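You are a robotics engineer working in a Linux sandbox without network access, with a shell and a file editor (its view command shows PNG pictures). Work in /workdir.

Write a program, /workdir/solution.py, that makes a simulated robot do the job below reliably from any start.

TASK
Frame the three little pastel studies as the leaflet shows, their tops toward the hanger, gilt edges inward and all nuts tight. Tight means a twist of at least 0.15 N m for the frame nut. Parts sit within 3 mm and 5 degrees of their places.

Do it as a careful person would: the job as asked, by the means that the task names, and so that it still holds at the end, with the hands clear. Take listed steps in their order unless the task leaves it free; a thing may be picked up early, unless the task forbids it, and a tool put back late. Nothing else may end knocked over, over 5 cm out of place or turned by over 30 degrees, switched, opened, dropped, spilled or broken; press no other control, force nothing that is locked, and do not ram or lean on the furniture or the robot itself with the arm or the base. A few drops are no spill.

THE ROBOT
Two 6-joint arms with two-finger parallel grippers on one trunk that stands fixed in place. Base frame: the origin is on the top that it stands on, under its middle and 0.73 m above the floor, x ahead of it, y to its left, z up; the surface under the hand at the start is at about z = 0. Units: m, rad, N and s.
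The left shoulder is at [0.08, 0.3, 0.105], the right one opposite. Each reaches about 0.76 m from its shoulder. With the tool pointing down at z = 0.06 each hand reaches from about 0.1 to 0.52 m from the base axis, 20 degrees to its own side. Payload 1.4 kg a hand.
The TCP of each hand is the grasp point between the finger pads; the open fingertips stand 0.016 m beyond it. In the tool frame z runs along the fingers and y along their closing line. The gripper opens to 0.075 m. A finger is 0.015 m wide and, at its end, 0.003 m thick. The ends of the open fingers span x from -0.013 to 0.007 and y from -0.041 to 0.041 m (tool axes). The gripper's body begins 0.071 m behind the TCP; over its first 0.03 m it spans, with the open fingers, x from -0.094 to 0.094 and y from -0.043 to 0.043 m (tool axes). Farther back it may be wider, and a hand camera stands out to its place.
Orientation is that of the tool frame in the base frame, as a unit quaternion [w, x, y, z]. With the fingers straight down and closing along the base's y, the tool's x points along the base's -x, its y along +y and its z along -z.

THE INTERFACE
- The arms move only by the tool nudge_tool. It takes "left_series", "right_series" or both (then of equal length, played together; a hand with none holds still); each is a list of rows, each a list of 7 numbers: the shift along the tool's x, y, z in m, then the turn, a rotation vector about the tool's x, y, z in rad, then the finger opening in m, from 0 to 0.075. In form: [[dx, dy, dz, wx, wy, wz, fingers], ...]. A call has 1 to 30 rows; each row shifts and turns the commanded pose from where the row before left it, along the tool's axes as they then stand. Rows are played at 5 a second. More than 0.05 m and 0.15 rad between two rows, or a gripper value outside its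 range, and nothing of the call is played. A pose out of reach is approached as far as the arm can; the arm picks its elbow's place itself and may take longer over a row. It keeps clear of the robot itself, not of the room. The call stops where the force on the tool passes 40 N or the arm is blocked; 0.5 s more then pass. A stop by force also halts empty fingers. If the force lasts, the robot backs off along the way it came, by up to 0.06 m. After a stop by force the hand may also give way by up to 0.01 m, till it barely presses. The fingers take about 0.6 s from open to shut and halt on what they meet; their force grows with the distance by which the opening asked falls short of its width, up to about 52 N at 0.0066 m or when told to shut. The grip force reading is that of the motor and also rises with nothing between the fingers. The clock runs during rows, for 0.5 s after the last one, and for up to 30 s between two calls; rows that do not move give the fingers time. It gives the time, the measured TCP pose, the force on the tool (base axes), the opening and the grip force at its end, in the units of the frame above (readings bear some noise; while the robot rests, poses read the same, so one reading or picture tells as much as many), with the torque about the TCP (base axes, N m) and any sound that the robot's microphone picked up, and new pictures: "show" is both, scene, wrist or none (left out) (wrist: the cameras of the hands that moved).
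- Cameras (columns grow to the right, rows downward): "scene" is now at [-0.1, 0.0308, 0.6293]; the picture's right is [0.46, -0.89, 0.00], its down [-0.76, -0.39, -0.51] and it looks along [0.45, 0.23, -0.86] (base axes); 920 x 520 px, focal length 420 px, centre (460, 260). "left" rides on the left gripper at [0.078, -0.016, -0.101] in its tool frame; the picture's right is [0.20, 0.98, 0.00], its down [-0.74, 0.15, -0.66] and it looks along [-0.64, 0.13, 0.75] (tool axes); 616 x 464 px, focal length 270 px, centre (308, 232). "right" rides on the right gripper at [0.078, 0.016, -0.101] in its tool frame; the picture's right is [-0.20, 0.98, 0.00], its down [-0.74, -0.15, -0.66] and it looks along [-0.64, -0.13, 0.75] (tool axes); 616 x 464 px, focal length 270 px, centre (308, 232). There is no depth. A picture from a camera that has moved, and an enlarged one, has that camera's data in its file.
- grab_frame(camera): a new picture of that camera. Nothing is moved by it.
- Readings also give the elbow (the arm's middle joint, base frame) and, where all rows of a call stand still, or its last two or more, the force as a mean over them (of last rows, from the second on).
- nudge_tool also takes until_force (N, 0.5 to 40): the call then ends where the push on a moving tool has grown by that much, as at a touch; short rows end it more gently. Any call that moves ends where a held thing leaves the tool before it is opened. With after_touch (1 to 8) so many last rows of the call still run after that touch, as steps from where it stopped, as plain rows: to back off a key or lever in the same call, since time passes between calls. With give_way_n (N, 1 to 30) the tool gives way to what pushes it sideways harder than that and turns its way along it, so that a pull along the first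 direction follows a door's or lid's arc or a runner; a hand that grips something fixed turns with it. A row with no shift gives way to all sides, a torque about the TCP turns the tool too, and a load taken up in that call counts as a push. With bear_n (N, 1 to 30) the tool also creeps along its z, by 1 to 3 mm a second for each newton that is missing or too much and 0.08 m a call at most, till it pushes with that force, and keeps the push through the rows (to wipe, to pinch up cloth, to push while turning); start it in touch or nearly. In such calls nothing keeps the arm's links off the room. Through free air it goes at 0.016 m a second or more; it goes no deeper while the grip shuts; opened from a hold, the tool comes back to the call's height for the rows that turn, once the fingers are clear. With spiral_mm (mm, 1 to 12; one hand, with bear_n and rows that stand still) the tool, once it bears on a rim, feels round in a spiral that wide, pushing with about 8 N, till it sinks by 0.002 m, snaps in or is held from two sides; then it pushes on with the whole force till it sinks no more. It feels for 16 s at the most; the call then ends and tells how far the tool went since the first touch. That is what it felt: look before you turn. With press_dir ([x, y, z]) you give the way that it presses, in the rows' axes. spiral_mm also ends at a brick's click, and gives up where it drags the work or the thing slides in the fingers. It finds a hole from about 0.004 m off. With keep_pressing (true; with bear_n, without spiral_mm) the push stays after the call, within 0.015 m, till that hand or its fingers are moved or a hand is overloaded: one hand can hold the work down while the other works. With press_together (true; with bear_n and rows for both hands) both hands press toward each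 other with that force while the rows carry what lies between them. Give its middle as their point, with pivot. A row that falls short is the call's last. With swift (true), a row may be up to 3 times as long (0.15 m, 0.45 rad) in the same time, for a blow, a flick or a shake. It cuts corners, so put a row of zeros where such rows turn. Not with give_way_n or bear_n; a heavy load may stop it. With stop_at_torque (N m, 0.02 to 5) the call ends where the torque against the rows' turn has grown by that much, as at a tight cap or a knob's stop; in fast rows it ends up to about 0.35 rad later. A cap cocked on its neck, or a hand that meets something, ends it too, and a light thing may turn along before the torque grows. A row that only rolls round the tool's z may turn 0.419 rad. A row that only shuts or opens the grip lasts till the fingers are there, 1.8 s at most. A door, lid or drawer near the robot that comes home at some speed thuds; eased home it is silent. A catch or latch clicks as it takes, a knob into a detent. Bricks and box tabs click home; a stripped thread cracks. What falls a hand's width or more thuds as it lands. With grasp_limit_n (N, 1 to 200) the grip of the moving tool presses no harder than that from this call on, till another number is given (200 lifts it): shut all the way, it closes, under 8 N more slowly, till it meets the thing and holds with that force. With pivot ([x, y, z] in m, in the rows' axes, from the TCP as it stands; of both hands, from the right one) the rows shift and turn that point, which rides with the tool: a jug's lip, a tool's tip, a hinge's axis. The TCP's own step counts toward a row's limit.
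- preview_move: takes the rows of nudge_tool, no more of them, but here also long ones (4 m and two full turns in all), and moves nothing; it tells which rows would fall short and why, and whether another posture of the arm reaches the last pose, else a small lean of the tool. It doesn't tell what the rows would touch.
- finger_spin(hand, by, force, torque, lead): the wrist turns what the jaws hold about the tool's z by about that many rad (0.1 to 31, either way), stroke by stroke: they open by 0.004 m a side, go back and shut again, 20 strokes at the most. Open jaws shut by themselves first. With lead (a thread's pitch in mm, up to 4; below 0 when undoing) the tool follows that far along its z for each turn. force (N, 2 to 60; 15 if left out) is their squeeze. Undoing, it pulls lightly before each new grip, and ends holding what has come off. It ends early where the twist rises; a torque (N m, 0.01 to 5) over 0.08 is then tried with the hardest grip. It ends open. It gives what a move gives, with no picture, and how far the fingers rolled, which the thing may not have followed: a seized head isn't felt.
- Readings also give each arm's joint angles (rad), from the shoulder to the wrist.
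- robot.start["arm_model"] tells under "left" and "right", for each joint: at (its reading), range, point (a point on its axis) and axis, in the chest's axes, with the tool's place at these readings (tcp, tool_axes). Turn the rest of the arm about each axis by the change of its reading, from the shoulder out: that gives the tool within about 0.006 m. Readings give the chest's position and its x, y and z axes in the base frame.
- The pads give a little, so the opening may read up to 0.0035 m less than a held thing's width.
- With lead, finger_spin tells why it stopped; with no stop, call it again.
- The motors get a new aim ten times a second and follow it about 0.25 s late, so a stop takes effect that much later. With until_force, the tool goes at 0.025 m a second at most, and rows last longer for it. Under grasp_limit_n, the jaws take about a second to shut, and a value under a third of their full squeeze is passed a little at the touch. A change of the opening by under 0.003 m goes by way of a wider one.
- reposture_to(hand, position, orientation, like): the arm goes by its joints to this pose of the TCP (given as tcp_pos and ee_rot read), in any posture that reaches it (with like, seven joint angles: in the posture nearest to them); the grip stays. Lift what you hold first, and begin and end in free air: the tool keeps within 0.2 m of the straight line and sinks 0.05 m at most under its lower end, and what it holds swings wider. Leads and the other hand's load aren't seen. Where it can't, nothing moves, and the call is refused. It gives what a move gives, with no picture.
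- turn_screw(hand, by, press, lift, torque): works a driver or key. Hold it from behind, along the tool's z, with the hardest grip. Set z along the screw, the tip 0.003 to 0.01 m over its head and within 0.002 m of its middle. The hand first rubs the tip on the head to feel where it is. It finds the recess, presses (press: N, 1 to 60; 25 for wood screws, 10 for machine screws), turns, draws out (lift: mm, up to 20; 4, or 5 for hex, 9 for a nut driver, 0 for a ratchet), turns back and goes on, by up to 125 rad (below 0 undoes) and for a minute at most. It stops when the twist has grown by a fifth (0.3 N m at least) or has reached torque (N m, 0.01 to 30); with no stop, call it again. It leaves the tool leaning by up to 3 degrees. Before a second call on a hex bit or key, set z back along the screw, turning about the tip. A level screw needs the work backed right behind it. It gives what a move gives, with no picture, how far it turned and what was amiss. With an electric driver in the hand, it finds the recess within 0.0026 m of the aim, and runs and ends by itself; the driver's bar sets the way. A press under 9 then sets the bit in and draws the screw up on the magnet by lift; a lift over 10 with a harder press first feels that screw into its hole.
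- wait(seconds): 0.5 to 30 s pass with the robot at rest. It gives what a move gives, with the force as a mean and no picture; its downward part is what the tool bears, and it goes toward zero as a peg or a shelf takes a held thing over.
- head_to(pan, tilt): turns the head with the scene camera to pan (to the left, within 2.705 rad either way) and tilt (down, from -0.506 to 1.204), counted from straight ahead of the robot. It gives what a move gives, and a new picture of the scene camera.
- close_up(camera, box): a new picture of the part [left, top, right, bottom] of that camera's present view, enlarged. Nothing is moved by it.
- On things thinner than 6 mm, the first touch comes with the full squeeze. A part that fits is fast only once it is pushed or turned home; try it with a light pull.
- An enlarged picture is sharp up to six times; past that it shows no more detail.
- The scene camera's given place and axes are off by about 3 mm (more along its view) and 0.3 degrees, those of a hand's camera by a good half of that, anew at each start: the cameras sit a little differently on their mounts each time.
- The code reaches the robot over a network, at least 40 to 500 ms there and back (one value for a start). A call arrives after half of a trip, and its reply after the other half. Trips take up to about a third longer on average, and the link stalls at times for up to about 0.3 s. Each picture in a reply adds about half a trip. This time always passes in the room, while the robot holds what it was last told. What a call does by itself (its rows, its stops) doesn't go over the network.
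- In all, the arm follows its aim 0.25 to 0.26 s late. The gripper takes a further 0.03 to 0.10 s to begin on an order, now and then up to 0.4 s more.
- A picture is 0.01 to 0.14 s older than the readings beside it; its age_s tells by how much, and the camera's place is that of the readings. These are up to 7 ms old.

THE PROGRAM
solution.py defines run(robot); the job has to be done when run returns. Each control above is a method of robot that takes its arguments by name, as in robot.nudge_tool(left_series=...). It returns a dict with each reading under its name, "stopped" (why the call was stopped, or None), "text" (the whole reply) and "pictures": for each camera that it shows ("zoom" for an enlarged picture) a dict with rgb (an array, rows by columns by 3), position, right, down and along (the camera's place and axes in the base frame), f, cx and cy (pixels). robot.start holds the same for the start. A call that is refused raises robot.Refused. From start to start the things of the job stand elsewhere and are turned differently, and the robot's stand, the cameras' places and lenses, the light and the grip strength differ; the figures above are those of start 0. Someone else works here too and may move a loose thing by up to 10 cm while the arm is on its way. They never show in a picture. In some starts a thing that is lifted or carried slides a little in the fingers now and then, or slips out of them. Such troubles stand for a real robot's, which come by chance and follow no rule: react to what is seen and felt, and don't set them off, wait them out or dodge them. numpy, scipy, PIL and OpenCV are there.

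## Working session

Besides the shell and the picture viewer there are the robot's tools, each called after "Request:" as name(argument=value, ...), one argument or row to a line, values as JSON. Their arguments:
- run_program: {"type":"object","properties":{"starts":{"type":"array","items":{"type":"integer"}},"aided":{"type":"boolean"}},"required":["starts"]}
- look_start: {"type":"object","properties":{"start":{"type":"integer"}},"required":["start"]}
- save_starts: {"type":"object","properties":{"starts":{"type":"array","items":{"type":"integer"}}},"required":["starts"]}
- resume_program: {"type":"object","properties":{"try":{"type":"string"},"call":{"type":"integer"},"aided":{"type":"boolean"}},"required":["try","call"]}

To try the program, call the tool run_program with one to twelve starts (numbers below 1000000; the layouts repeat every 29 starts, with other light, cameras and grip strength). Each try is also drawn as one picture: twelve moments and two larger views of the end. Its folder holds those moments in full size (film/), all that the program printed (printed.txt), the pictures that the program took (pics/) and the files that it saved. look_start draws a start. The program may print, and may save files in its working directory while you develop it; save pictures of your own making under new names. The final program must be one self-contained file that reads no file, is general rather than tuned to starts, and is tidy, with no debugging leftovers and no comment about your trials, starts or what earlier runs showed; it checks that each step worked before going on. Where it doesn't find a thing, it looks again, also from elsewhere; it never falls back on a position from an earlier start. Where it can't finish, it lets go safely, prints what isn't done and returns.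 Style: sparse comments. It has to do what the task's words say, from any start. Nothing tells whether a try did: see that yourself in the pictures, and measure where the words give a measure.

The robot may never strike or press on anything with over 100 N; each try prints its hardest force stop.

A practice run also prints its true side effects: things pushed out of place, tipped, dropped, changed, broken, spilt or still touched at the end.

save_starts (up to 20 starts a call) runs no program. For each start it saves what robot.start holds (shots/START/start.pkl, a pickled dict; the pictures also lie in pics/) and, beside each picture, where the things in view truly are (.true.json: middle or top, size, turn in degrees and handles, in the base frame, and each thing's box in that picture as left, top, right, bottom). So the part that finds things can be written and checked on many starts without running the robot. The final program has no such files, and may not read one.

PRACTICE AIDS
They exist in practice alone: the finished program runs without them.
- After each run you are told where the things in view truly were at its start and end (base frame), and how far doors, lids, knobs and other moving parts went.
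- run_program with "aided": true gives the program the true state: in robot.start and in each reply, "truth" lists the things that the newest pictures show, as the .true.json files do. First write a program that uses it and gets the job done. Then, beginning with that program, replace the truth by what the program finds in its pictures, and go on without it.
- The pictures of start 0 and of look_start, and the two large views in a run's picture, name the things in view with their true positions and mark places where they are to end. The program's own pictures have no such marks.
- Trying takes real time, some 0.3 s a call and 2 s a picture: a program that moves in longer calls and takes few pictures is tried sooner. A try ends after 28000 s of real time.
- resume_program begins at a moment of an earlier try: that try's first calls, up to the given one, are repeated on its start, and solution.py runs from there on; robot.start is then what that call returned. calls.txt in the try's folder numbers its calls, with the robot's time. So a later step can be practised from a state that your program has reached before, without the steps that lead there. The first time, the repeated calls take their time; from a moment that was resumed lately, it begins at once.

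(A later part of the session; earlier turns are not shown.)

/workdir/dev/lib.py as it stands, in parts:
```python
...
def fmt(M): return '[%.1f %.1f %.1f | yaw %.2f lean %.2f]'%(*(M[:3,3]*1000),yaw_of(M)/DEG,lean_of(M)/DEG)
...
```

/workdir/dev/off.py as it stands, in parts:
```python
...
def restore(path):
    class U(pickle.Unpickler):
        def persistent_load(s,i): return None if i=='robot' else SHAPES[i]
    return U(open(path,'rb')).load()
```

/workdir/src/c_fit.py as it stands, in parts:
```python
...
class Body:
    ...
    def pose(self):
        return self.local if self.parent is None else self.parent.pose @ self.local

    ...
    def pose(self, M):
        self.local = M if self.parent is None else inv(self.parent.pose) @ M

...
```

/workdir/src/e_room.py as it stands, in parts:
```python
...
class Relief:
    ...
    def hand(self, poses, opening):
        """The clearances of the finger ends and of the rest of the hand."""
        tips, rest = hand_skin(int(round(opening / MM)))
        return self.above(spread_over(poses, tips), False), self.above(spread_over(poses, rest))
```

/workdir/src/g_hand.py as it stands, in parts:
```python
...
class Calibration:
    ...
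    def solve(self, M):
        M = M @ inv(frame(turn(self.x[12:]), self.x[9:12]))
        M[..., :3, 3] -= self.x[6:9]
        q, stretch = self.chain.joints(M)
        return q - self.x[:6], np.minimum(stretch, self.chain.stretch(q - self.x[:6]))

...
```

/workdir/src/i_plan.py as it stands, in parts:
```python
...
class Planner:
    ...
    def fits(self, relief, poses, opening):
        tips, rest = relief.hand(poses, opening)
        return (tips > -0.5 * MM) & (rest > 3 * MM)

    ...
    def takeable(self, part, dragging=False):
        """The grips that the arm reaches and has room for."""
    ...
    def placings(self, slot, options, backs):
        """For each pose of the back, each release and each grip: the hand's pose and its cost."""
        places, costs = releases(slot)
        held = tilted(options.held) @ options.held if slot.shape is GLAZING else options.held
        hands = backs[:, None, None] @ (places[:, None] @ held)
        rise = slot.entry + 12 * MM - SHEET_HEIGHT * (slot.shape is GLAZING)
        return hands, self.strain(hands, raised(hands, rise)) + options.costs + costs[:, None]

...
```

```bash
cd /workdir; cat src/i_plan.py; cat dev/lib.py dev/lg.sh dev/off.py dev/t_plan.py dev/mont.py dev/fake.py
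```

```text
# ---------------------------------------------------------------- where parts go and how to hold them

DOWN = np.diag([-1.0, 1.0, -1.0])
FINGER_END = np.array([[6, 0, 17], [-3, 0, 17], [-14, 0, 2]]) * MM
PAD = np.array([0, 0, 10 * MM])
BACK_OFF = frame(None, [0, 0, -32 * MM])
BITE, SHEET_TILT, SHEET_HEIGHT = 8 * MM, 4 * DEG, 16 * MM


class Slot:
    """A place on the back. entry is the height over it at which the part first meets its guide."""

    def __init__(self, stage, shape, x, y, z, yaw, entry, name=''):
        self.stage, self.shape, self.name, self.entry = stage, shape, name or shape.name, entry * MM
        turns = (0, 180) if shape in (LONG_SPACER, SHORT_SPACER, GLAZING) else (0,)
        self.poses = np.array([flat(x * MM, y * MM, z * MM, (yaw + t) * DEG) for t in turns])
        self.part = None


def make_slots():
    slots = [Slot(0, STUDY, x, 0, BOARD - POCKET_DEPTH, 0, POCKET_DEPTH, name) for name, x in POCKETS.items()]
    slots += [Slot(1, LONG_SPACER, 0, y, BOARD, 0, STUD_TOP - BOARD) for y in both(68)]
    slots += [Slot(2, SHORT_SPACER, x, 0, BOARD, 90, PIN_TOP - BOARD) for x in both(125)]
    slots += [Slot(3, GLAZING, 0, 0, 30, 0, STUD_TOP - 30)]
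    slots += [Slot(4, LONG_MOULDING, 0, y, 33, 180 * (y > 0), STUD_TOP - 33) for y in both(68)]
    slots += [Slot(5, SHORT_MOULDING, x, 0, 33, np.sign(x) * 90, STUD_TOP - 40) for x in both(125)]
    return slots + [Slot(6, NUT, x, y, 47, 0, STUD_TOP - 47) for x, y in STUDS]


def girth(shape):
    return shape.size[{STUDY: 0, GLAZING: 2}.get(shape, 1)]


def marks_of(shape):
    """The points of a part that have to meet their places."""
    return shape.holes if len(shape.holes) else shape.corners[shape.corners[:, 2] == 0]


def straddle(shape, yaw, along, pitch, roll=0.0):
    """The hand across a part, with the lower finger's end just over the part's underside."""
    R = spin(0, roll) @ spin(1, pitch) @ DOWN
    lowest = (FINGER_END @ R.T)[:, 2].min() - abs(np.sin(roll)) * girth(shape) / 2
    p = np.array([along, 0, 0]) - R @ PAD
    p[2] = (4.5 * MM if shape in (STUDY, NUT) else 3 * MM) - lowest - abs(roll) * 15 * MM
    return flat(0, 0, 0, yaw) @ frame(R, p)


def pinch(yaw, along, slant, flip, tilt):
    """The hand on a long edge of the glazing, tilted about that edge."""
    edge = np.array([along, GLAZING.size[1] / 2, GLAZING.size[2] / 2])
    z, y = np.array([np.sin(slant), -np.cos(slant), 0]), UP * flip
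    return flat(0, 0, 0, yaw) @ swung(frame(np.c_[np.cross(y, z), y, z], edge + BITE * z), [tilt, 0, 0], edge)


class Grips:
    """Hand poses in a part's frame, as it is taken and as it is then held, and what speaks against each."""

    def __init__(self, taken, held, costs):
        self.taken, self.held, self.costs = np.array(taken), np.array(held), np.array(costs)

    def __getitem__(self, some):
        return Grips(self.taken[some], self.held[some], self.costs[some])


@functools.lru_cache(None)
def grips(shape, dragging=False):
    if shape is GLAZING:
        options = np.array(list(itertools.product((0, 180), range(-60, 61, 30), range(-40, 41, 10), both(1), range(15, 36, 5))))
        poses = [[pinch(yaw * DEG, along * MM, slant * DEG, flip, t * DEG) for t in (tilt, 0)]
                 for yaw, along, slant, flip, tilt in options]
        return Grips(*zip(*poses), np.square(options / [1, 40, 50, 1, 30])[:, [1, 2, 4]].sum(1))
    if shape is STUDY:
        options = [(yaw, 0, pitch, roll) for yaw in (90, 270) for pitch in (-10, 0, 10) for roll in range(-12, 13, 3)]
    elif shape is NUT:
        options = [(yaw, 0, pitch, 0) for yaw in range(0, 360, 15) for pitch in (range(-45, 46, 5) if dragging else [0])]
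    else:
        reach = shape.size[0] / MM / 2 - (10 if shape in (LONG_SPACER, SHORT_SPACER) else 37)
        reach = reach if dragging else min(reach, 40)
        options = [(yaw, along, pitch, 0) for yaw in (0, 180) for along in np.linspace(-reach, reach, 11 if dragging else 7)
                   for pitch in range(-45, 46, 5)]
    poses = np.array([straddle(shape, yaw * DEG, along * MM, pitch * DEG, roll * DEG) for yaw, along, pitch, roll in options])
    costs = [(along / (150 if dragging else 40)) ** 2 + (pitch / 25) ** 2 + abs(roll) / 8 for _, along, pitch, roll in options]
    X = spread_over(poses, skin([PALM, LENS, STRUT], 8 * MM))
    return Grips(poses, poses, costs)[np.min([solid.distance(X) for solid in shape.solids], 0).min(1) > 5 * MM]


def releases(slot):
    """The poses on the back in which a part may be let go, and what speaks against each."""
    if slot.shape is STUDY:
        angles = np.array([s * a for a in range(4, 33, 4) for s in both(1)])
        corners = [np.array([-np.sign(a), 1, 0]) * STUDY.size / 2 for a in angles]
        tips = [swung(np.eye(4), [-2.5 * DEG, -a * DEG, 0], corner) for a, corner in zip(angles, corners)]
        return slot.poses[0] @ tips, (np.abs(angles) - 4) / 20
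    if slot.shape is GLAZING:
        return raised(slot.poses, SHEET_HEIGHT), np.zeros(2)
    return slot.poses, np.zeros(len(slot.poses))


def tilted(held):
    """How the glazing leans as it goes on the studs: the far edge lower."""
    lean = np.zeros(held.shape) + np.eye(4)
    lean[..., :3, :3] = spin(0, SHEET_TILT * np.sign(held[..., 1, 3]))
    return lean


class Planner:
    def __init__(self, bench):
        self.bench, self.hand = bench, bench.hand
        self.rng = np.random.default_rng(1)

    def strain(self, *poses):
        """0 where the hand reaches all the poses with ease, infinite where it misses one."""
        ease = np.min([self.hand.calibration.ease(M) for M in poses], 0)
        return np.where(ease > 0, 2 * (1 - ease) ** 2, np.inf)

    def fits(self, relief, poses, opening):
        tips, rest = relief.hand(poses, opening)
        return (tips > -0.5 * MM) & (rest > 3 * MM)

    def opening_for(self, relief, pose, shape):
        """The widest sensible opening with which the hand gets to pose, or None."""
        for spare in (18 * MM, 12 * MM, 7 * MM):
            opening = min(girth(shape) + spare, 75 * MM)
            if self.fits(relief, np.array([pose, pose @ BACK_OFF]), opening).all():
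                return opening

    def takeable(self, part, dragging=False):
        """The grips that the arm reaches and has room for."""
        options = grips(part.shape, dragging)
        picks = part.pose @ options.taken
        options = Grips(options.taken, options.held, options.costs + self.strain(picks, picks @ BACK_OFF))
        options = options[np.isfinite(options.costs)]
        if not len(options.costs):
            return options
        relief, picks = self.bench.relief(part), part.pose @ options.taken
        opening = girth(part.shape) + (12 if part.shape is GLAZING else 7) * MM
        return options[self.fits(relief, picks, opening) & self.fits(relief, picks @ BACK_OFF, opening)]

    def placings(self, slot, options, backs):
        """For each pose of the back, each release and each grip: the hand's pose and its cost."""
        places, costs = releases(slot)
        held = tilted(options.held) @ options.held if slot.shape is GLAZING else options.held
        hands = backs[:, None, None] @ (places[:, None] @ held)
        rise = slot.entry + 12 * MM - SHEET_HEIGHT * (slot.shape is GLAZING)
        return hands, self.strain(hands, raised(hands, rise)) + options.costs + costs[:, None]

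    def placing(self, slot, part):
        """The best way to bring part to slot: cost, grip and the release on the back; or None."""
        options = self.takeable(part)
        if not len(options.costs):
            return None
        hands, costs = (v[0] for v in self.placings(slot, options, self.bench.back.pose[None]))
        order = np.argsort(costs, axis=None)[:min(60, np.isfinite(costs).sum())]
        relief = self.bench.relief(part) if len(order) else None
        for r, g in zip(*np.unravel_index(order, costs.shape)):
            if self.fits(relief, hands[r, g], girth(part.shape) + 6 * MM):
                return costs[r, g], options[g], releases(slot)[0][r]

    def poke(self, spot, part):
        """The best pose of the shut hand with its tip on spot."""
        options = np.array(list(itertools.product(range(0, 360, 15), range(-55, 56, 5)))) * DEG
        heading = np.arctan2(*(spot - self.hand.chain.foot)[1::-1])
        poses = np.array([frame(spin(2, heading) @ spin(1, -pitch) @ spin(2, yaw) @ DOWN) for yaw, pitch in options])
        ends = spread_over(poses, hand_skin(0)[0])
        poses[:, :3, 3] = spot - np.take_along_axis(ends, ends[..., 2].argmin(1)[:, None, None], 1)[:, 0]
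        costs = self.strain(poses, raised(poses, 20 * MM)) + options[:, 1] ** 2 + 0.2 * wrap(options[:, 0]) ** 2
        relief = self.bench.relief(part)
        for k in np.argsort(costs)[:min(60, np.isfinite(costs).sum())]:
            if self.fits(relief, raised(poses[k], 1 * MM), 0):
                return poses[k]
        raise Trouble(f'no way to press on the {part.name}')

    def slide_for(self, load, handles, worth, check=None):
        """How to slide load to where worth(poses) is higher: the part to hold, the grip and the end pose; or None."""
        relief, start = self.bench.relief(load), load.pose
        sole = np.unique((part_skin(load.shape) * [1, 1, 0] / (4 * MM)).round(), axis=0) * 4 * MM + 3 * MM * UP
        steps = self.rng.uniform(-1, 1, (6000, 3)) * [0.35, 0.2, 2.0] * self.rng.uniform(0, 1, (6000, 3)) ** 1.5
        ends = np.array([moved(start, [x, y, 0, 0, 0, a * (load.shape is not NUT)]) for x, y, a in steps])
        low, high = self.bench.area
        corners = spread_over(ends, load.shape.corners)[..., :2]
        ends = ends[((corners > low) & (corners < high)).all((1, 2))]
        ends = ends[relief.above(spread_over(ends, sole)) > 0][:700]
        effort = np.array([norm(gap(start, M) * [1, 1, 0, 0, 0, load.shape.size[0] / 2]) for M in ends])
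        gains = worth(ends) - worth(start[None])[0] - effort
        choices = [(part, self.takeable(part, True)) for part in handles]
        best, tried = (0, None), 0
        for k in np.argsort(-gains):
            if gains[k] <= best[0] or tried > 25:
                break
            way = between(start, ends[k], 6 * MM)
            if relief.above(spread_over(way, sole), False).min() < 0:
                continue
            cost, part, grip = min((self.handle_for(load, part, options, way, relief) for part, options in choices),
                                   key=lambda r: r[0])
            if gains[k] - 0.05 * cost > best[0]:
                tried += 1
                gain = gains[k] - 0.05 * cost - (check(ends[k]) if check else 0)
                best = max(best, (gain, (part, grip, ends[k])), key=lambda r: r[0])
        return best[1]

    def handle_for(self, load, part, options, way, relief):
        """The best grip on part to lead load along way; one that has to twist little is better."""
        hands = way[::-4, None] @ (inv(load.pose) @ part.pose @ options.held)
        d, spread = gap(load.pose, way[-1]), norm(load.shape.size[:2]) / 3.6
        arms = hands[..., :3, 3] - way[::-4, None, :3, 3]
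        twist = (spread ** 2 * d[5] - np.cross(arms, d[:3])[..., 2]) / np.hypot(norm(d[:3]), spread * d[5])
        costs = options.costs + self.strain(hands).max(0) + (np.abs(twist).max(0) / 0.06) ** 2
        for g in np.argsort(costs)[:min(12, np.isfinite(costs).sum())]:
            if self.fits(relief, hands[:, g], girth(part.shape) + 7 * MM).all():
                return costs[g], part, options[g]
        return np.inf, None, None

    def fetching(self, part, slots):
        """A slide that brings part to where it can be taken up for one of the slots."""
        options = grips(part.shape)
        costs = np.min([self.placings(slot, options, self.bench.back.pose[None])[1][0].min(0) for slot in slots], 0)
        options = Grips(options.taken, options.held, costs) if np.isfinite(costs).any() else options
        options = options[np.argsort(options.costs)[:40]]

        def worth(poses):
            picks = poses[:, None] @ options.taken
            cost = (self.strain(picks, picks @ BACK_OFF) + options.costs).min(1)
            far = norm(poses[:, :2, 3] - self.hand.chain.foot[:2])
            return np.where(np.isfinite(cost), 3 - 0.2 * np.minimum(cost, 8), -3 * np.abs(far - 0.35))

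        return self.slide_for(part, [part], worth)

    def shifting(self, slots, loose, handles):
        """A slide of the back after which as many of the slots as may be can be filled, in their order."""
        bench, start = self.bench, self.bench.back.pose
        parts = {slot: [p for p in loose if p.name == slot.name] for slot in slots}
        options = {part: self.takeable(part) for part in loose}

        def tally(cost_of):
            worth, alive = 0, True
            for _, group in itertools.groupby(slots, lambda slot: slot.stage):
                costs = np.array([cost_of(slot) for slot in group])
                worth = worth + (alive * np.isfinite(costs) * (1 - 0.08 * np.minimum(costs, 8))).sum(0)
                alive = alive & np.isfinite(costs).all(0)
                if not np.any(alive):
                    break
            return worth

        def worth(backs):
            def cost_of(slot):
                some = max((options[p] for p in parts[slot]), key=lambda o: len(o.costs))
                some = some if len(some.costs) else grips(slot.shape)
                return self.placings(slot, some[np.argsort(some.costs)[:100]], backs)[1].min((1, 2))
            return tally(cost_of)

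        def shortfall(back):
            bench.back.pose = back
            exact = tally(lambda slot: min([np.inf] + [way[0] for p in parts[slot] for way in [self.placing(slot, p)] if way]))
            bench.back.pose = start
            return max(worth(back[None])[0] - exact, 0)

        return self.slide_for(bench.back, handles, worth, shortfall)

    def lifted(self, q, height):
        """The angles nearest to q that have the hand at least that high."""
        calibration, chain = self.hand.calibration, self.hand.chain
        M = calibration.model(calibration.x, q)
        M[2, 3] = max(M[2, 3], height)
        for _ in range(6):
            q, stretch = calibration.solve(M)
            M[:2, 3] -= unit(M[:2, 3] - chain.foot[:2]) * max(8 * MM - stretch, 0)
        return np.clip(q, chain.low + 2 * DEG, chain.high - 2 * DEG)

    def headroom(self, relief, a, b, opening, load, wide):
        """The least clearance of hand and load between the angles a and b."""
        calibration = self.hand.calibration
        poses = calibration.model(calibration.x, np.linspace(a, b, int(norm(b - a) / 0.035) + 2))
        tips, rest = hand_skin(int(round(opening / MM)))
        near = tips if load is None else np.vstack([tips, carry(load.local, part_skin(load.shape))])
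        return min(relief.above(spread_over(poses, near), wide).min(), relief.above(spread_over(poses, rest)).min())

    def route(self, goal, opening):
        """Joint angles that lead over everything to the angles goal, as low as is safe."""
        load, start = self.bench.held, self.hand.q
        relief, best = self.bench.relief(load), (-np.inf, None)
        middle = self.hand.calibration.solve(frame(DOWN, self.hand.chain.foot + [0.28, -0.03, 0]))[0]
        middle[5] = (start[5] + goal[5]) / 2
        for detour in ([], [middle]):
            for height in np.arange(0.04, 0.2, 0.012):
                path = [start] + [self.lifted(q, height) for q in [start] + detour + [goal]] + [goal]
                ends = min(self.headroom(relief, a, b, opening, load, False) for a, b in (path[:2], path[-2:]))
                room = min(self.headroom(relief, a, b, opening, load, True) for a, b in zip(path[1:-2], path[2:-1]))
                room = min(room - 10 * MM, ends + 1 * MM)
                if room > 0:
                    return path[1:]
                best = max(best, (room, path[1:]), key=lambda r: r[0])
        if best[0] < -12 * MM:
            raise Trouble('no free way')
        return best[1]
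import glob, json, pickle, time
for _f in sorted(glob.glob('/workdir/src/[a-z]_*.py')):
    exec(compile(open(_f).read(),_f,'exec'))
from PIL import Image
np.set_printoptions(precision=4,suppress=True,linewidth=200)
def save(a,n='/tmp/m.png'): Image.fromarray(np.clip(a,0,255).astype(np.uint8)).save(n)
def load(path):
    p=json.load(open(path.replace('.png','')+'.json')); p={k:(np.array(v) if isinstance(v,list) else v) for k,v in p.items()}
    p['rgb']=np.array(Image.open(path.replace('.png','')+'.png').convert('RGB')); return p
def draw(view,fitted,bodies,k=1,gamma=0.8):
    im=cv2.resize((255*(view.rgb/255.)**gamma).astype(np.uint8),None,fx=k,fy=k,interpolation=cv2.INTER_CUBIC)
    for b in fitted:
        e=edge_evidence(view,b,bodies,2*MM)
        if not e: continue
        uv=view.project(e['X']); ok=((e['strength']*np.exp(-0.5*(e['at']/1.3)**2)).max(1))>0.2
        for (u,v),o in zip(uv,ok): cv2.circle(im,(int(((u+.5)*k-.5)*16),int(((v+.5)*k-.5)*16)),14,(0,255,0) if o else (255,0,0),-1,cv2.LINE_AA,4)
    return im
SH={'frame back':BACK,'long spacer':LONG_SPACER,'short spacer':SHORT_SPACER,'long moulding':LONG_MOULDING,'short moulding':SHORT_MOULDING,'glazing sheet':GLAZING,'frame nut':NUT}
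def truth_bodies(things):
    out=[]
    for t in things:
        s=SH.get(t['name'],STUDY if 'study' in t['name'] else None)
        if s is None: continue
        yaw=t['yaw']*DEG+(np.pi if s in (BACK,STUDY) else 0)
        M=flat(t['centre'][0],t['centre'][1],t['foot_top_z'][0],yaw)
        if s is BACK: M=M@frame(None,[0,0.0115,0])
        out.append(Body(s,M,t['name']))
    return out
def qpose(r,h='left'):
    q=r[h+'_ee_rot']; return frame(Rotation.from_quat([q[1],q[2],q[3],q[0]]).as_matrix(),r[h+'_tcp_pos'])
def fmt(M): return '[%.1f %.1f %.1f | yaw %.2f lean %.2f]'%(*(M[:3,3]*1000),yaw_of(M)/DEG,lean_of(M)/DEG)
def fd(d): return '[%s | %s]'%(' '.join('%.1f'%(x*1000) for x in d[:3]),' '.join('%.2f'%(x/DEG) for x in d[3:]))
#!/bin/bash
grep -v '^ fit\|^      [a-z]' /workdir/runs/$1*/log.txt | cut -c1-${2:-220}
from lib import *
import lib
lib.log=print
SHAPES={s.name:s for s in (BACK,STUDY,GLAZING,NUT,LEAFLET,REST,LONG_SPACER,SHORT_SPACER,LONG_MOULDING,SHORT_MOULDING)}
def restore(path):
    class U(pickle.Unpickler):
        def persistent_load(s,i): return None if i=='robot' else SHAPES[i]
    return U(open(path,'rb')).load()
from fake import *
import sys
job=offline(int(sys.argv[1]), eval(sys.argv[2]) if len(sys.argv)>2 else None); b=job.bench; plan=job.plan
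for it in range(30):
    t0=time.time()
    slots=[s for s in job.slots if not s.part]
    if not slots: break
    loose=[p for p in b.parts[1:] if not any(s.part is p for s in job.slots)]
    now=[s for s in slots if s.stage==slots[0].stage]
    ways=[(w,s,p) for s in now for p in loose if p.name==s.name for w in [plan.placing(s,p)] if w]
    if ways:
        (c,g,pl),s,p=min(ways,key=lambda r:r[0][0])
        p.pose=b.back.pose@min(s.poses,key=lambda M:norm(gap(M,pl))); p.attach(b.back); s.part=p
        print('place',s.name,fmt(s.poses[0]),'cost %.2f'%c,'grip',fmt(g.taken),'%.1fs'%(time.time()-t0)); continue
    far=[p for p in loose if p.name in [s.name for s in now] and not len(plan.takeable(p).costs)]
    w=None
    for p in far:
        w=plan.fetching(p,[s for s in now if s.name==p.name])
        if w: load=p; break
    if not w:
        handles=[s.part for s in job.slots if s.part and s.shape in (LONG_SPACER,LONG_MOULDING,SHORT_MOULDING)]
        w=plan.shifting(slots,loose,handles); load=b.back
    if not w: print('stuck',[s.name for s in now]); break
    print('slide',load.name,fmt(load.pose),'->',fmt(w[2]),'by',w[0].name,fmt(w[0].local),fmt(w[1].taken),'%.1fs'%(time.time()-t0))
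    load.pose=w[2]
import sys,glob
from PIL import Image, ImageDraw
def mont(files,out,cols=2,w=616):
    ims=[Image.open(f).convert('RGB') for f in files]
    ims=[i.resize((w,int(i.height*w/i.width)),Image.LANCZOS) if i.width!=w else i for i in ims]
    h=max(i.height for i in ims); rows=(len(ims)+cols-1)//cols
    M=Image.new('RGB',(w*cols,h*rows))
    for k,(i,f) in enumerate(zip(ims,files)):
        ImageDraw.Draw(i).text((3,3),f.split('/')[-1],fill=(255,0,255)); M.paste(i,(k%cols*w,k//cols*h))
    M.save(out)
if __name__=='__main__':
    run=glob.glob('/workdir/runs/%s_*'%sys.argv[1])[0] if '_' not in sys.argv[1] else '/workdir/runs/'+sys.argv[1]
    cols=int(sys.argv[2]); w=int(sys.argv[3])
    fs=[]
    for n in sys.argv[4:]:
        fs+=sorted(glob.glob(run+'/pics/%s*.png'%n)) or sorted(glob.glob(run+'/%s*'%n))
    mont(fs,'/tmp/m.png',cols,w)
"""offline: planning from a saved start"""
from lib import *
import lib
lib.log=print
def offline(s=0,x=None):
    class R: start=pickle.load(open(f'/workdir/shots/{s}/start.pkl','rb'))
    job=Job(R); b=job.bench
    t=json.load(open(f'/workdir/shots/{s}/pics/000_scene.true.json'))['things']; B=truth_bodies(t)
    back=B[0].pose
    B.append(Body(NUT,back@flat(-0.235,0.162,0)))
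    for p in b.parts:
        o=next(o for o in B if o.shape is p.shape and (p.shape is not STUDY or p.name in o.name)); B.remove(o); p.pose=o.pose
    b.leaflet.pose=back@flat(-0.056,-0.157,0); b.rest.pose=raised(b.parts[12].pose,-0.026)
    m=np.vstack([carry(p.pose,p.shape.corners) for p in b.parts])[:,:2]; b.area=m.min(0)-0.01,m.max(0)+0.01
    if x is not None: b.hand.calibration.x[:len(x)]=x
    return job
```

View /workdir/start0/pics/000_scene.png

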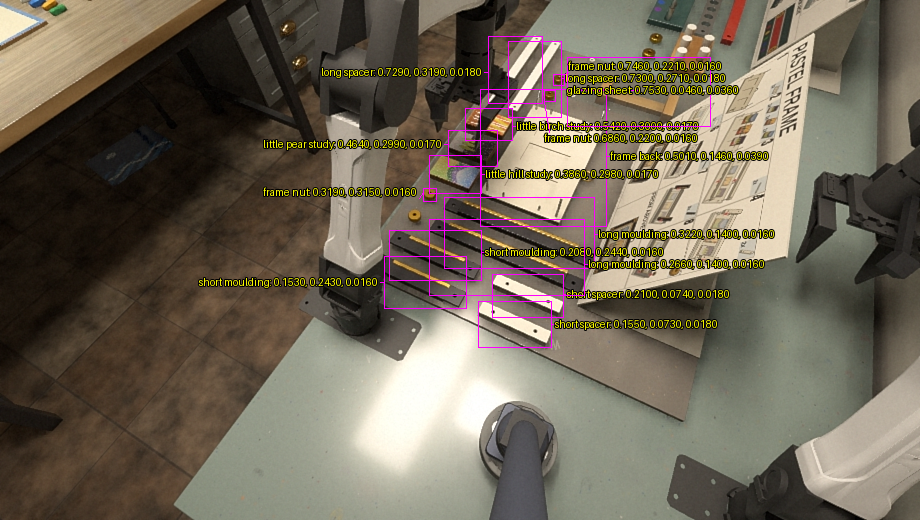

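```bash
cd /workdir; ls runs/025_start6 | head -20; ls runs/025_start6/film; dev/lg.sh 025 200 | tail -30; cat shots/6/pics/000_scene.true.json | head -c 3500
```

```text
calls.txt
ck_224.pkl
ck_256.pkl
ck_291.pkl
ck_322.pkl
f187_0.jpg
f187_1.jpg
f196_0.jpg
f196_1.jpg
f201_0.jpg
f201_1.jpg
f207_0.jpg
f207_1.jpg
f210_0.jpg
f210_1.jpg
f214_0.jpg
f214_1.jpg
f218_0.jpg
f218_1.jpg
f224_0.jpg
00_213s.png
01_224s.png
02_241s.png
03_254s.png
04_272s.png
05_287s.png
06_287s.png
07_311s.png
08_328s.png
09_346s.png
10_365s.png
11_380s.png
   read [[0.8, 0.2, -5.2], [1.1, 0.2, -5.3]]
   seen [[0.2, 0.0, -5.3], [0.5, 0.0, -5.2]]
  truth [('short spacer', [0.224, 0.08, 0.018], -92.0, 0), ('short spacer', [0.394, 0.155, 0.039], -93.0, 1)]
down [[-0.3, 0.3, -0.2], [-0.3, 0.3, -0.3]] [ 0.1 -0.9  0.4]
SEATED? short spacer [[-0.4, 0.1, -0.1], [-0.3, 0.1, -0.1]] 1.00/1.00 129
  truth [('short spacer', [0.224, 0.08, 0.018], -92.0, 0), ('short spacer', [0.394, 0.155, 0.03], -93.0, 0)]
CHECKPOINT 256 step t=0 pics 28
PLAN shift [520.5 154.5 9.0 | yaw -2.37 lean 0.01] [517.5 181.0 9.0 | yaw 51.30 lean 0.01] long spacer [-1.4 68.0 12.0 | yaw 179.98 lean 0.00] [-23.3 0.0 20.8 | yaw 180.00 lean 170.00]
around long spacer [-0.7 0.1 1.4 | 0.01 -0.09 -0.23]
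grip long spacer 0.019 [0.0 -0.2 1.4 | -0.06 -0.20 0.05]
sliding back [520.3 154.4 9.0 | yaw -2.34 lean 0.00] left [-2.8 26.5 -0.0 | 0.01 -0.01 53.64] [1.9 0.3 2. ] [-0.02  0.13 -0.02] 0.019
sliding back [520.3 158.5 9.0 | yaw 12.18 lean 0.00] left [-2.8 22.4 -0.0 | 0.01 -0.01 39.12] [-4.4 -0.1  0.4] [ 0.04  0.08 -0.21] 0.019
sliding back [519.2 166.9 9.0 | yaw 26.63 lean 0.00] left [-1.7 14.1 -0.0 | 0.01 -0.01 24.67] [ 6.7 -1.8  3. ] [ 0.08  0.29 -0.35] 0.019
sliding back [517.1 174.6 9.0 | yaw 41.43 lean 0.00] left [0.4 6.3 -0.0 | 0.01 -0.01 9.86] [-0.3 -0.2 -0.1] [ 0.08  0.09 -0.35] 0.019
sliding back [516.4 178.9 9.0 | yaw 48.58 lean 0.00] left [1.1 2.1 -0.0 | 0.01 -0.01 2.72] [-1.  -0.3  1. ] [-0.02  0.12 -0.44] 0.019
sliding back [516.4 178.9 9.0 | yaw 48.59 lean 0.00] left [1.1 2.1 -0.0 | 0.01 -0.01 2.71] [ 2.2 -0.2  1.5] [ 0.07  0.09 -0.44] 0.019
sliding back [516.4 178.9 9.0 | yaw 48.60 lean 0.00] left [1.1 2.1 -0.0 | 0.01 -0.01 2.70] [ 1.9 -1.1  1.6] [ 0.04  0.08 -0.41] 0.019
sliding back [516.4 178.9 9.0 | yaw 48.61 lean 0.00] left [1.1 2.1 -0.0 | 0.01 -0.01 2.69] [ 6.5 -1.4  3.2] [-0.03  0.22 -0.42] 0.019
CHECKPOINT 291 step t=0 pics 48
PLAN place short spacer 0.8430259184070518 [16.8 -0.0 21.0 | yaw 180.00 lean 160.00] [125.0 0.0 12.0 | yaw 90.00 lean 0.00]
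around short spacer [-0.5 0.3 0.8 | -0.50 0.08 0.04]
grip short spacer 0.019 [-0.6 0.6 -0.3 | -0.17 0.31 0.04]
lined up [[-1.7, 0.4, -5.1], [-1.8, 0.3, -4.3]]
   read [[-1.0, 0.9, -7.8], [-1.1, 0.7, -7.9]]
   seen [[-0.4, 0.5, -6.7], [-0.5, 0.5, -6.6]]
  truth [('short spacer', [0.598, 0.268, 0.037], -42.0, 1), ('short spacer', [0.432, 0.08, 0.03], -41.0, 0)]
down [[-1.1, 0.7, -0.6], [-1.2, 0.6, -0.9]] [-1.4  0.4  1.3]
SEATED? short spacer [[-0.2, 0.9, 0.3], [-0.3, 0.9, 0.8]] 0.91/0.91 110
  truth [('short spacer', [0.598, 0.268, 0.03], -42.0, 0), ('short spacer', [0.432, 0.08, 0.03], -41.0, 0)]
CHECKPOINT 322 step t=0 pics 60
{"time_s": 0.0, "things": [{"name": "frame back", "centre": [0.519, 0.138, 0.039], "size": [0.27, 0.179, 0.06], "yaw": 178.0, "tilt": 0, "foot_top_z": [0.009, 0.069], "box": [351, 127, 455, 247]}, {"name": "little hill study", "centre": [0.412, 0.295, 0.017], "size": [0.052, 0.085, 0.015], "yaw": 178.0, "tilt": 0, "foot_top_z": [0.009, 0.024], "box": [294, 212, 347, 241]}, {"name": "little birch study", "centre": [0.568, 0.289, 0.017], "size": [0.052, 0.085, 0.015], "yaw": 178.0, "tilt": 0, "foot_top_z": [0.009, 0.024], "box": [318, 159, 365, 182]}, {"name": "little pear study", "centre": [0.49, 0.292, 0.017], "size": [0.052, 0.085, 0.015], "yaw": 178.0, "tilt": 0, "foot_top_z": [0.009, 0.024], "box": [307, 184, 357, 210]}, {"name": "long spacer", "centre": [0.755, 0.298, 0.018], "size": [0.27, 0.02, 0.018], "yaw": 178.0, "tilt": 0, "foot_top_z": [0.009, 0.027], "box": [342, 79, 373, 156]}, {"name": "short spacer", "centre": [0.224, 0.08, 0.018], "size": [0.114, 0.02, 0.018], "yaw": -92.0, "tilt": 0, "foot_top_z": [0.009, 0.027], "box": [386, 310, 458, 332]}, {"name": "long moulding", "centre": [0.339, 0.141, 0.016], "size": [0.278, 0.028, 0.014],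 "yaw": -92.0, "tilt": 0, "foot_top_z": [0.009, 0.023], "box": [318, 249, 474, 277]}, {"name": "short moulding", "centre": [0.231, 0.25, 0.016], "size": [0.164, 0.028, 0.014], "yaw": -92.0, "tilt": 0, "foot_top_z": [0.009, 0.023], "box": [268, 299, 371, 325]}, {"name": "long spacer", "centre": [0.753, 0.25, 0.018], "size": [0.27, 0.02, 0.018], "yaw": 178.0, "tilt": 0, "foot_top_z": [0.009, 0.027], "box": [357, 80, 391, 158]}, {"name": "short spacer", "centre": [0.169, 0.082, 0.018], "size": [0.114, 0.02, 0.018], "yaw": -92.0, "tilt": 0, "foot_top_z": [0.009, 0.027], "box": [379, 341, 454, 365]}, {"name": "long moulding", "centre": [0.283, 0.143, 0.016], "size": [0.278, 0.028, 0.014], "yaw": -92.0, "tilt": 0, "foot_top_z": [0.009, 0.023], "box": [309, 275, 471, 305]}, {"name": "short moulding", "centre": [0.176, 0.252, 0.016], "size": [0.164, 0.028, 0.014], "yaw": -92.0, "tilt": 0, "foot_top_z": [0.009, 0.023], "box": [259, 329, 363, 356]}, {"name": "glazing sheet", "centre": [0.765, 0.025, 0.036], "size": [0.27, 0.156, 0.003], "yaw": -92.0, "tilt": 0, "foot_top_z": [0.035, 0.038], "box": [409, 87, 530, 134]}, {"name": "frame nut", "centre": [0.766, 0.2, 0.016], "size": [0.024, 0.024, 0.014], "yaw": 178.0, "tilt": 0, "foot_top_z": [0.009, 0.023], "box": [393, 109, 403, 118]}, {"name": "frame nut", "centre": [0.706, 0.202, 0.016], "size": [0.024, 0.024, 0.014], "yaw": 178.0, "tilt": 0, "foot_top_z": [0.009, 0.023], "box": [388, 125, 398, 135]}, {"name": "frame nut", "centre": [0.345, 0.316, 0.016], "size": [0.024, 0.024, 0.014], "yaw": 178.0, "tilt": 0, "foot_top_z": [0.009, 0.023], "box": [293, 248, 308, 260]}]}
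```

```bash
cd /workdir; ls runs/025_start6/pics | tail -8; python3 dev/mont.py 025 2 760 film/11 f322_0 f322_1; cat dev/t_glz.py
```

```text
354_left.json
354_left.png
355_zoom.json
355_zoom.png
359_left.json
359_left.png
360_zoom.json
360_zoom.png
from lib import *
st=pickle.load(open('/workdir/shots/0/start.pkl','rb')); ch=Chain(st)
t=json.load(open('/workdir/shots/0/pics/000_scene.true.json'))['things']; B=truth_bodies(t)
for b in B: b.pose[:3,:3]=about_z(round(yaw_of(b.pose)/(np.pi/2))*np.pi/2)
back=B[0]; G=[b for b in B if b.shape is GLAZING][0]
leaf=Body(LEAFLET,back.pose@flat(-0.056,-0.157,0))
keep=[b for b in B if b.shape in (LONG_MOULDING,SHORT_MOULDING,NUT)]+[leaf]
print([len(x) for x in hand_skin(20)])
def framed(F): return [Body(BACK,F)]+[Body(LONG_SPACER,F@flat(0,y,0.012)) for y in both(0.068)]+[Body(SHORT_SPACER,F@flat(x,0,0.012,np.pi/2)) for x in both(0.125)]
Gp=flat(*G.pose[:3,3],np.pi/2)   # near long edge is +y
def grasp(u,psi,flip):
    z=np.array([np.sin(psi),-np.cos(psi),0]); y=UP*flip
    return frame(np.c_[np.cross(y,z),y,z],[u,0.078-0.008,0.0015])
def tilt(M,t):
    ax=unit(np.cross(UP,M[:3,2])); return moved(M,np.r_[0,0,0,ax*t])
gs=[(u,psi,f) for u in np.arange(-0.06,0.091,0.03) for psi in np.arange(-40,41,10)*DEG for f in both(1)]
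ts=np.arange(15,46,5)*DEG
picks=np.array([[tilt(Gp@grasp(*g),t) for t in ts] for g in gs])
q,s=ch.joints(picks); okp=(ch.room(q)>5*DEG)&(s>0.01)
base=Relief(keep,ch.foot)
okp&=base.hand(picks,0.014)[1]>0.004
print('pick ok',[(round(g[0],2),round(g[1]/DEG),g[2],int(ts[o.argmax()]/DEG+.5)) for g,o in zip(gs,okp) if o.any()])
res=[]
for yaw in range(0,121,15):
  for x in np.arange(0.42,0.58,0.02):
    for y in np.arange(0.12,0.27,0.03):
        F=flat(x,y,MAT,yaw*DEG)
        if base.above(carry(F,part_skin(BACK)))<-1e-3: continue
        if carry(F,BACK.corners)[:,1].max()>0.35: continue
        places=np.array([F@flat(0,0,0.056)@frame(spin(0,6*DEG))@grasp(*g) for g in gs])
        q,s=ch.joints(places); ok=(ch.room(q)>6*DEG)&(s>0.01)&okp.any(1)
        if not ok.any(): continue
        R=Relief(keep+framed(F),ch.foot)
        best=None
        for i in np.flatnonzero(ok):
            if R.hand(places[i],0.014)[1]<0.002: continue
            o=okp[i]&(R.hand(picks[i],0.014)[1]>0.004)
            if o.any():
                c=(int(ts[o.argmax()]/DEG+.5),abs(gs[i][0]),round(gs[i][0],2),round(gs[i][1]/DEG),gs[i][2],round(ch.room(q[i])/DEG))
                if best is None or c<best: best=c
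        if best: print(yaw,round(x,2),round(y,2),best[:1]+best[2:])
```

View /tmp/m.png

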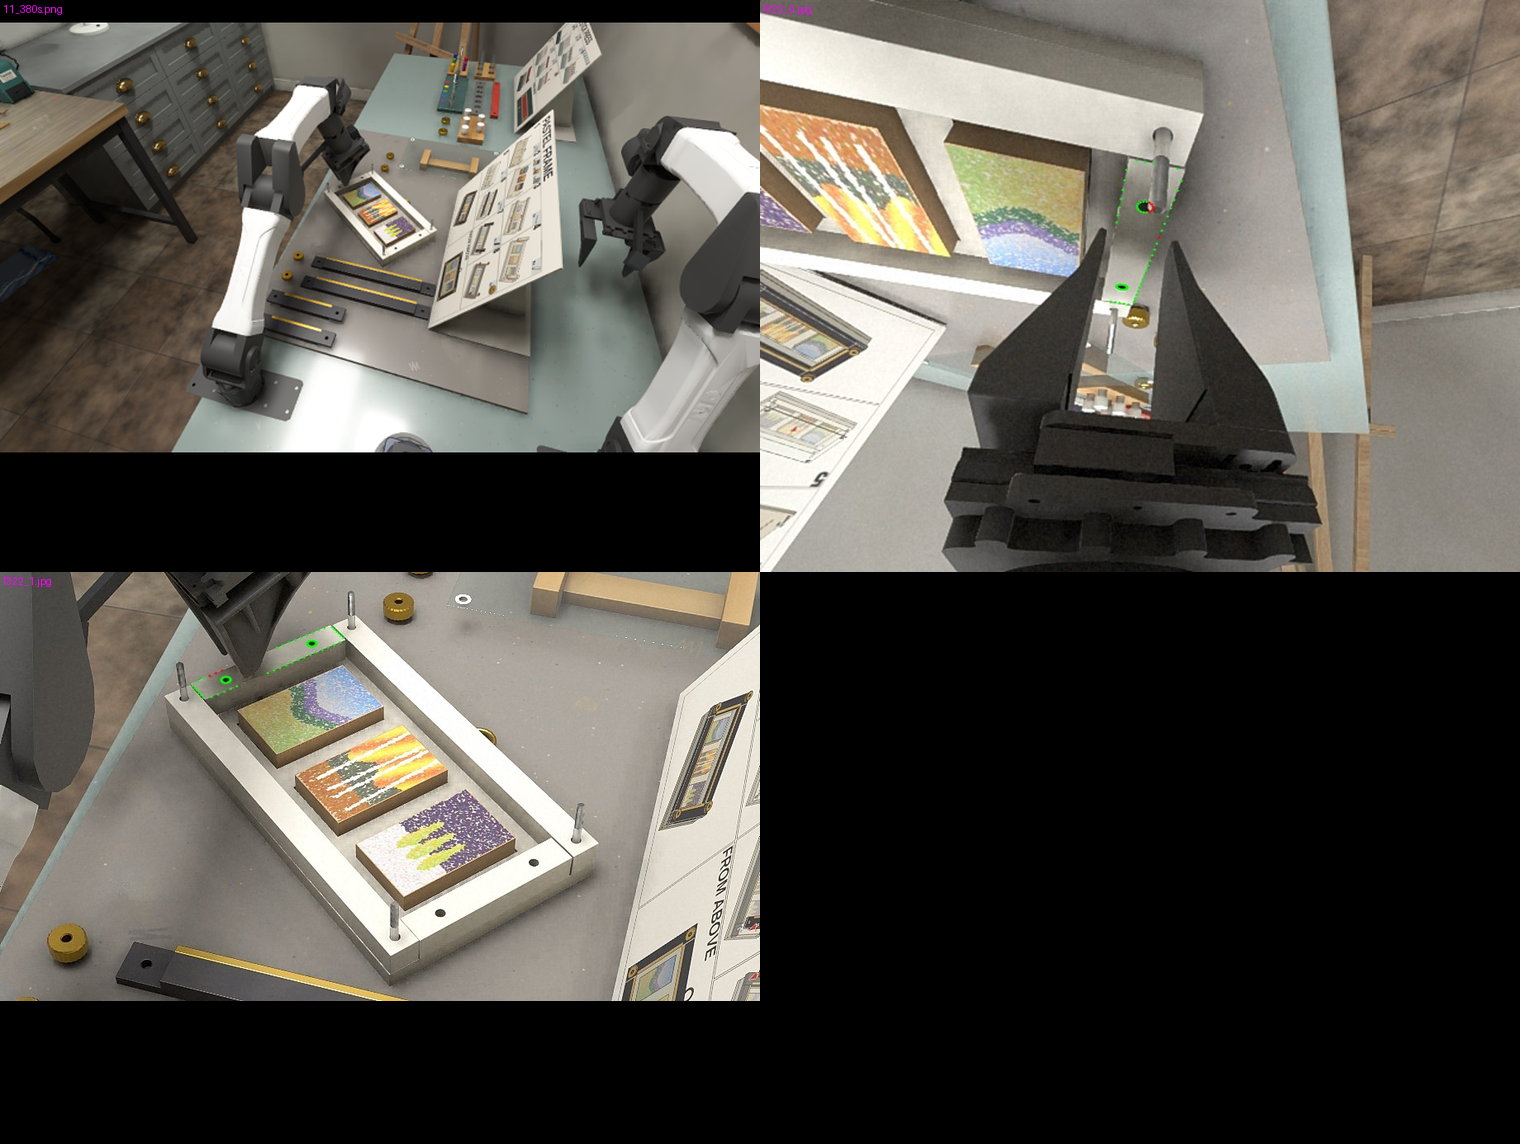

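```bash
cd /workdir/dev; cat > t_h.py <<'E'
from off import *
job=restore('/workdir/runs/025_start6/ck_322.pkl'); b=job.bench; plan=job.plan
G=[p for p in b.parts if p.shape is GLAZING][0]; slot=[s for s in job.slots if s.shape is GLAZING][0]
print(fmt(G.pose),G.support,G.seen, 'x',b.hand.calibration.x[:6]/DEG,b.hand.calibration.x[6:9]*1e3)
o=plan.takeable(G); print(len(o.costs))
hands,costs=(v[0] for v in plan.placings(slot,o,b.back.pose[None]))
relief=b.relief(G)
for k in np.argsort(costs,axis=None)[:25]:
    r,g=np.unravel_index(k,costs.shape)
    if not np.isfinite(costs[r,g]): break
    T=G.pose@o.taken[g]
    print('%.2f'%costs[r,g],r,'held',mm(o.held[g][:3,3]) if 0 else (o.held[g][:3,3]*1e3).round(0),'z',T[:3,2].round(2),'x',T[:3,0].round(2),'q',(b.hand.calibration.solve(T)[0]/DEG).round(0),(b.hand.calibration.solve(hands[r,g])[0]/DEG).round(0),plan.fits(relief,hands[r,g],9*MM), np.round(relief.hand(T,0.021),4))
print(b.hand.chain.low/DEG,b.hand.chain.high/DEG)
E
python3 t_h.py
```

```text
[765.6 29.6 35.0 | yaw 87.83 lean 0.00] 0.9710175496263357 32.785290369270946 x [-0.7516  0.2582 -1.0135  9.2981 -0.9655  0.8507] [ 32.665    5.4769 -14.9507]
8
1.54 0 held [-3. 70.  2.] z [ 0.76 -0.37 -0.54] x [-0.32 -0.93  0.2 ] q [ 20.  52.  76. -14.  86.  99.] [-13.  31. 137. -72.  16.  77.] True [0.0024 0.0054]
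[-148.0002  -88.        2.0002  -88.        2.0002 -118.0001] [173.     118.0001 175.0002  88.     178.0002 118.0001]
```

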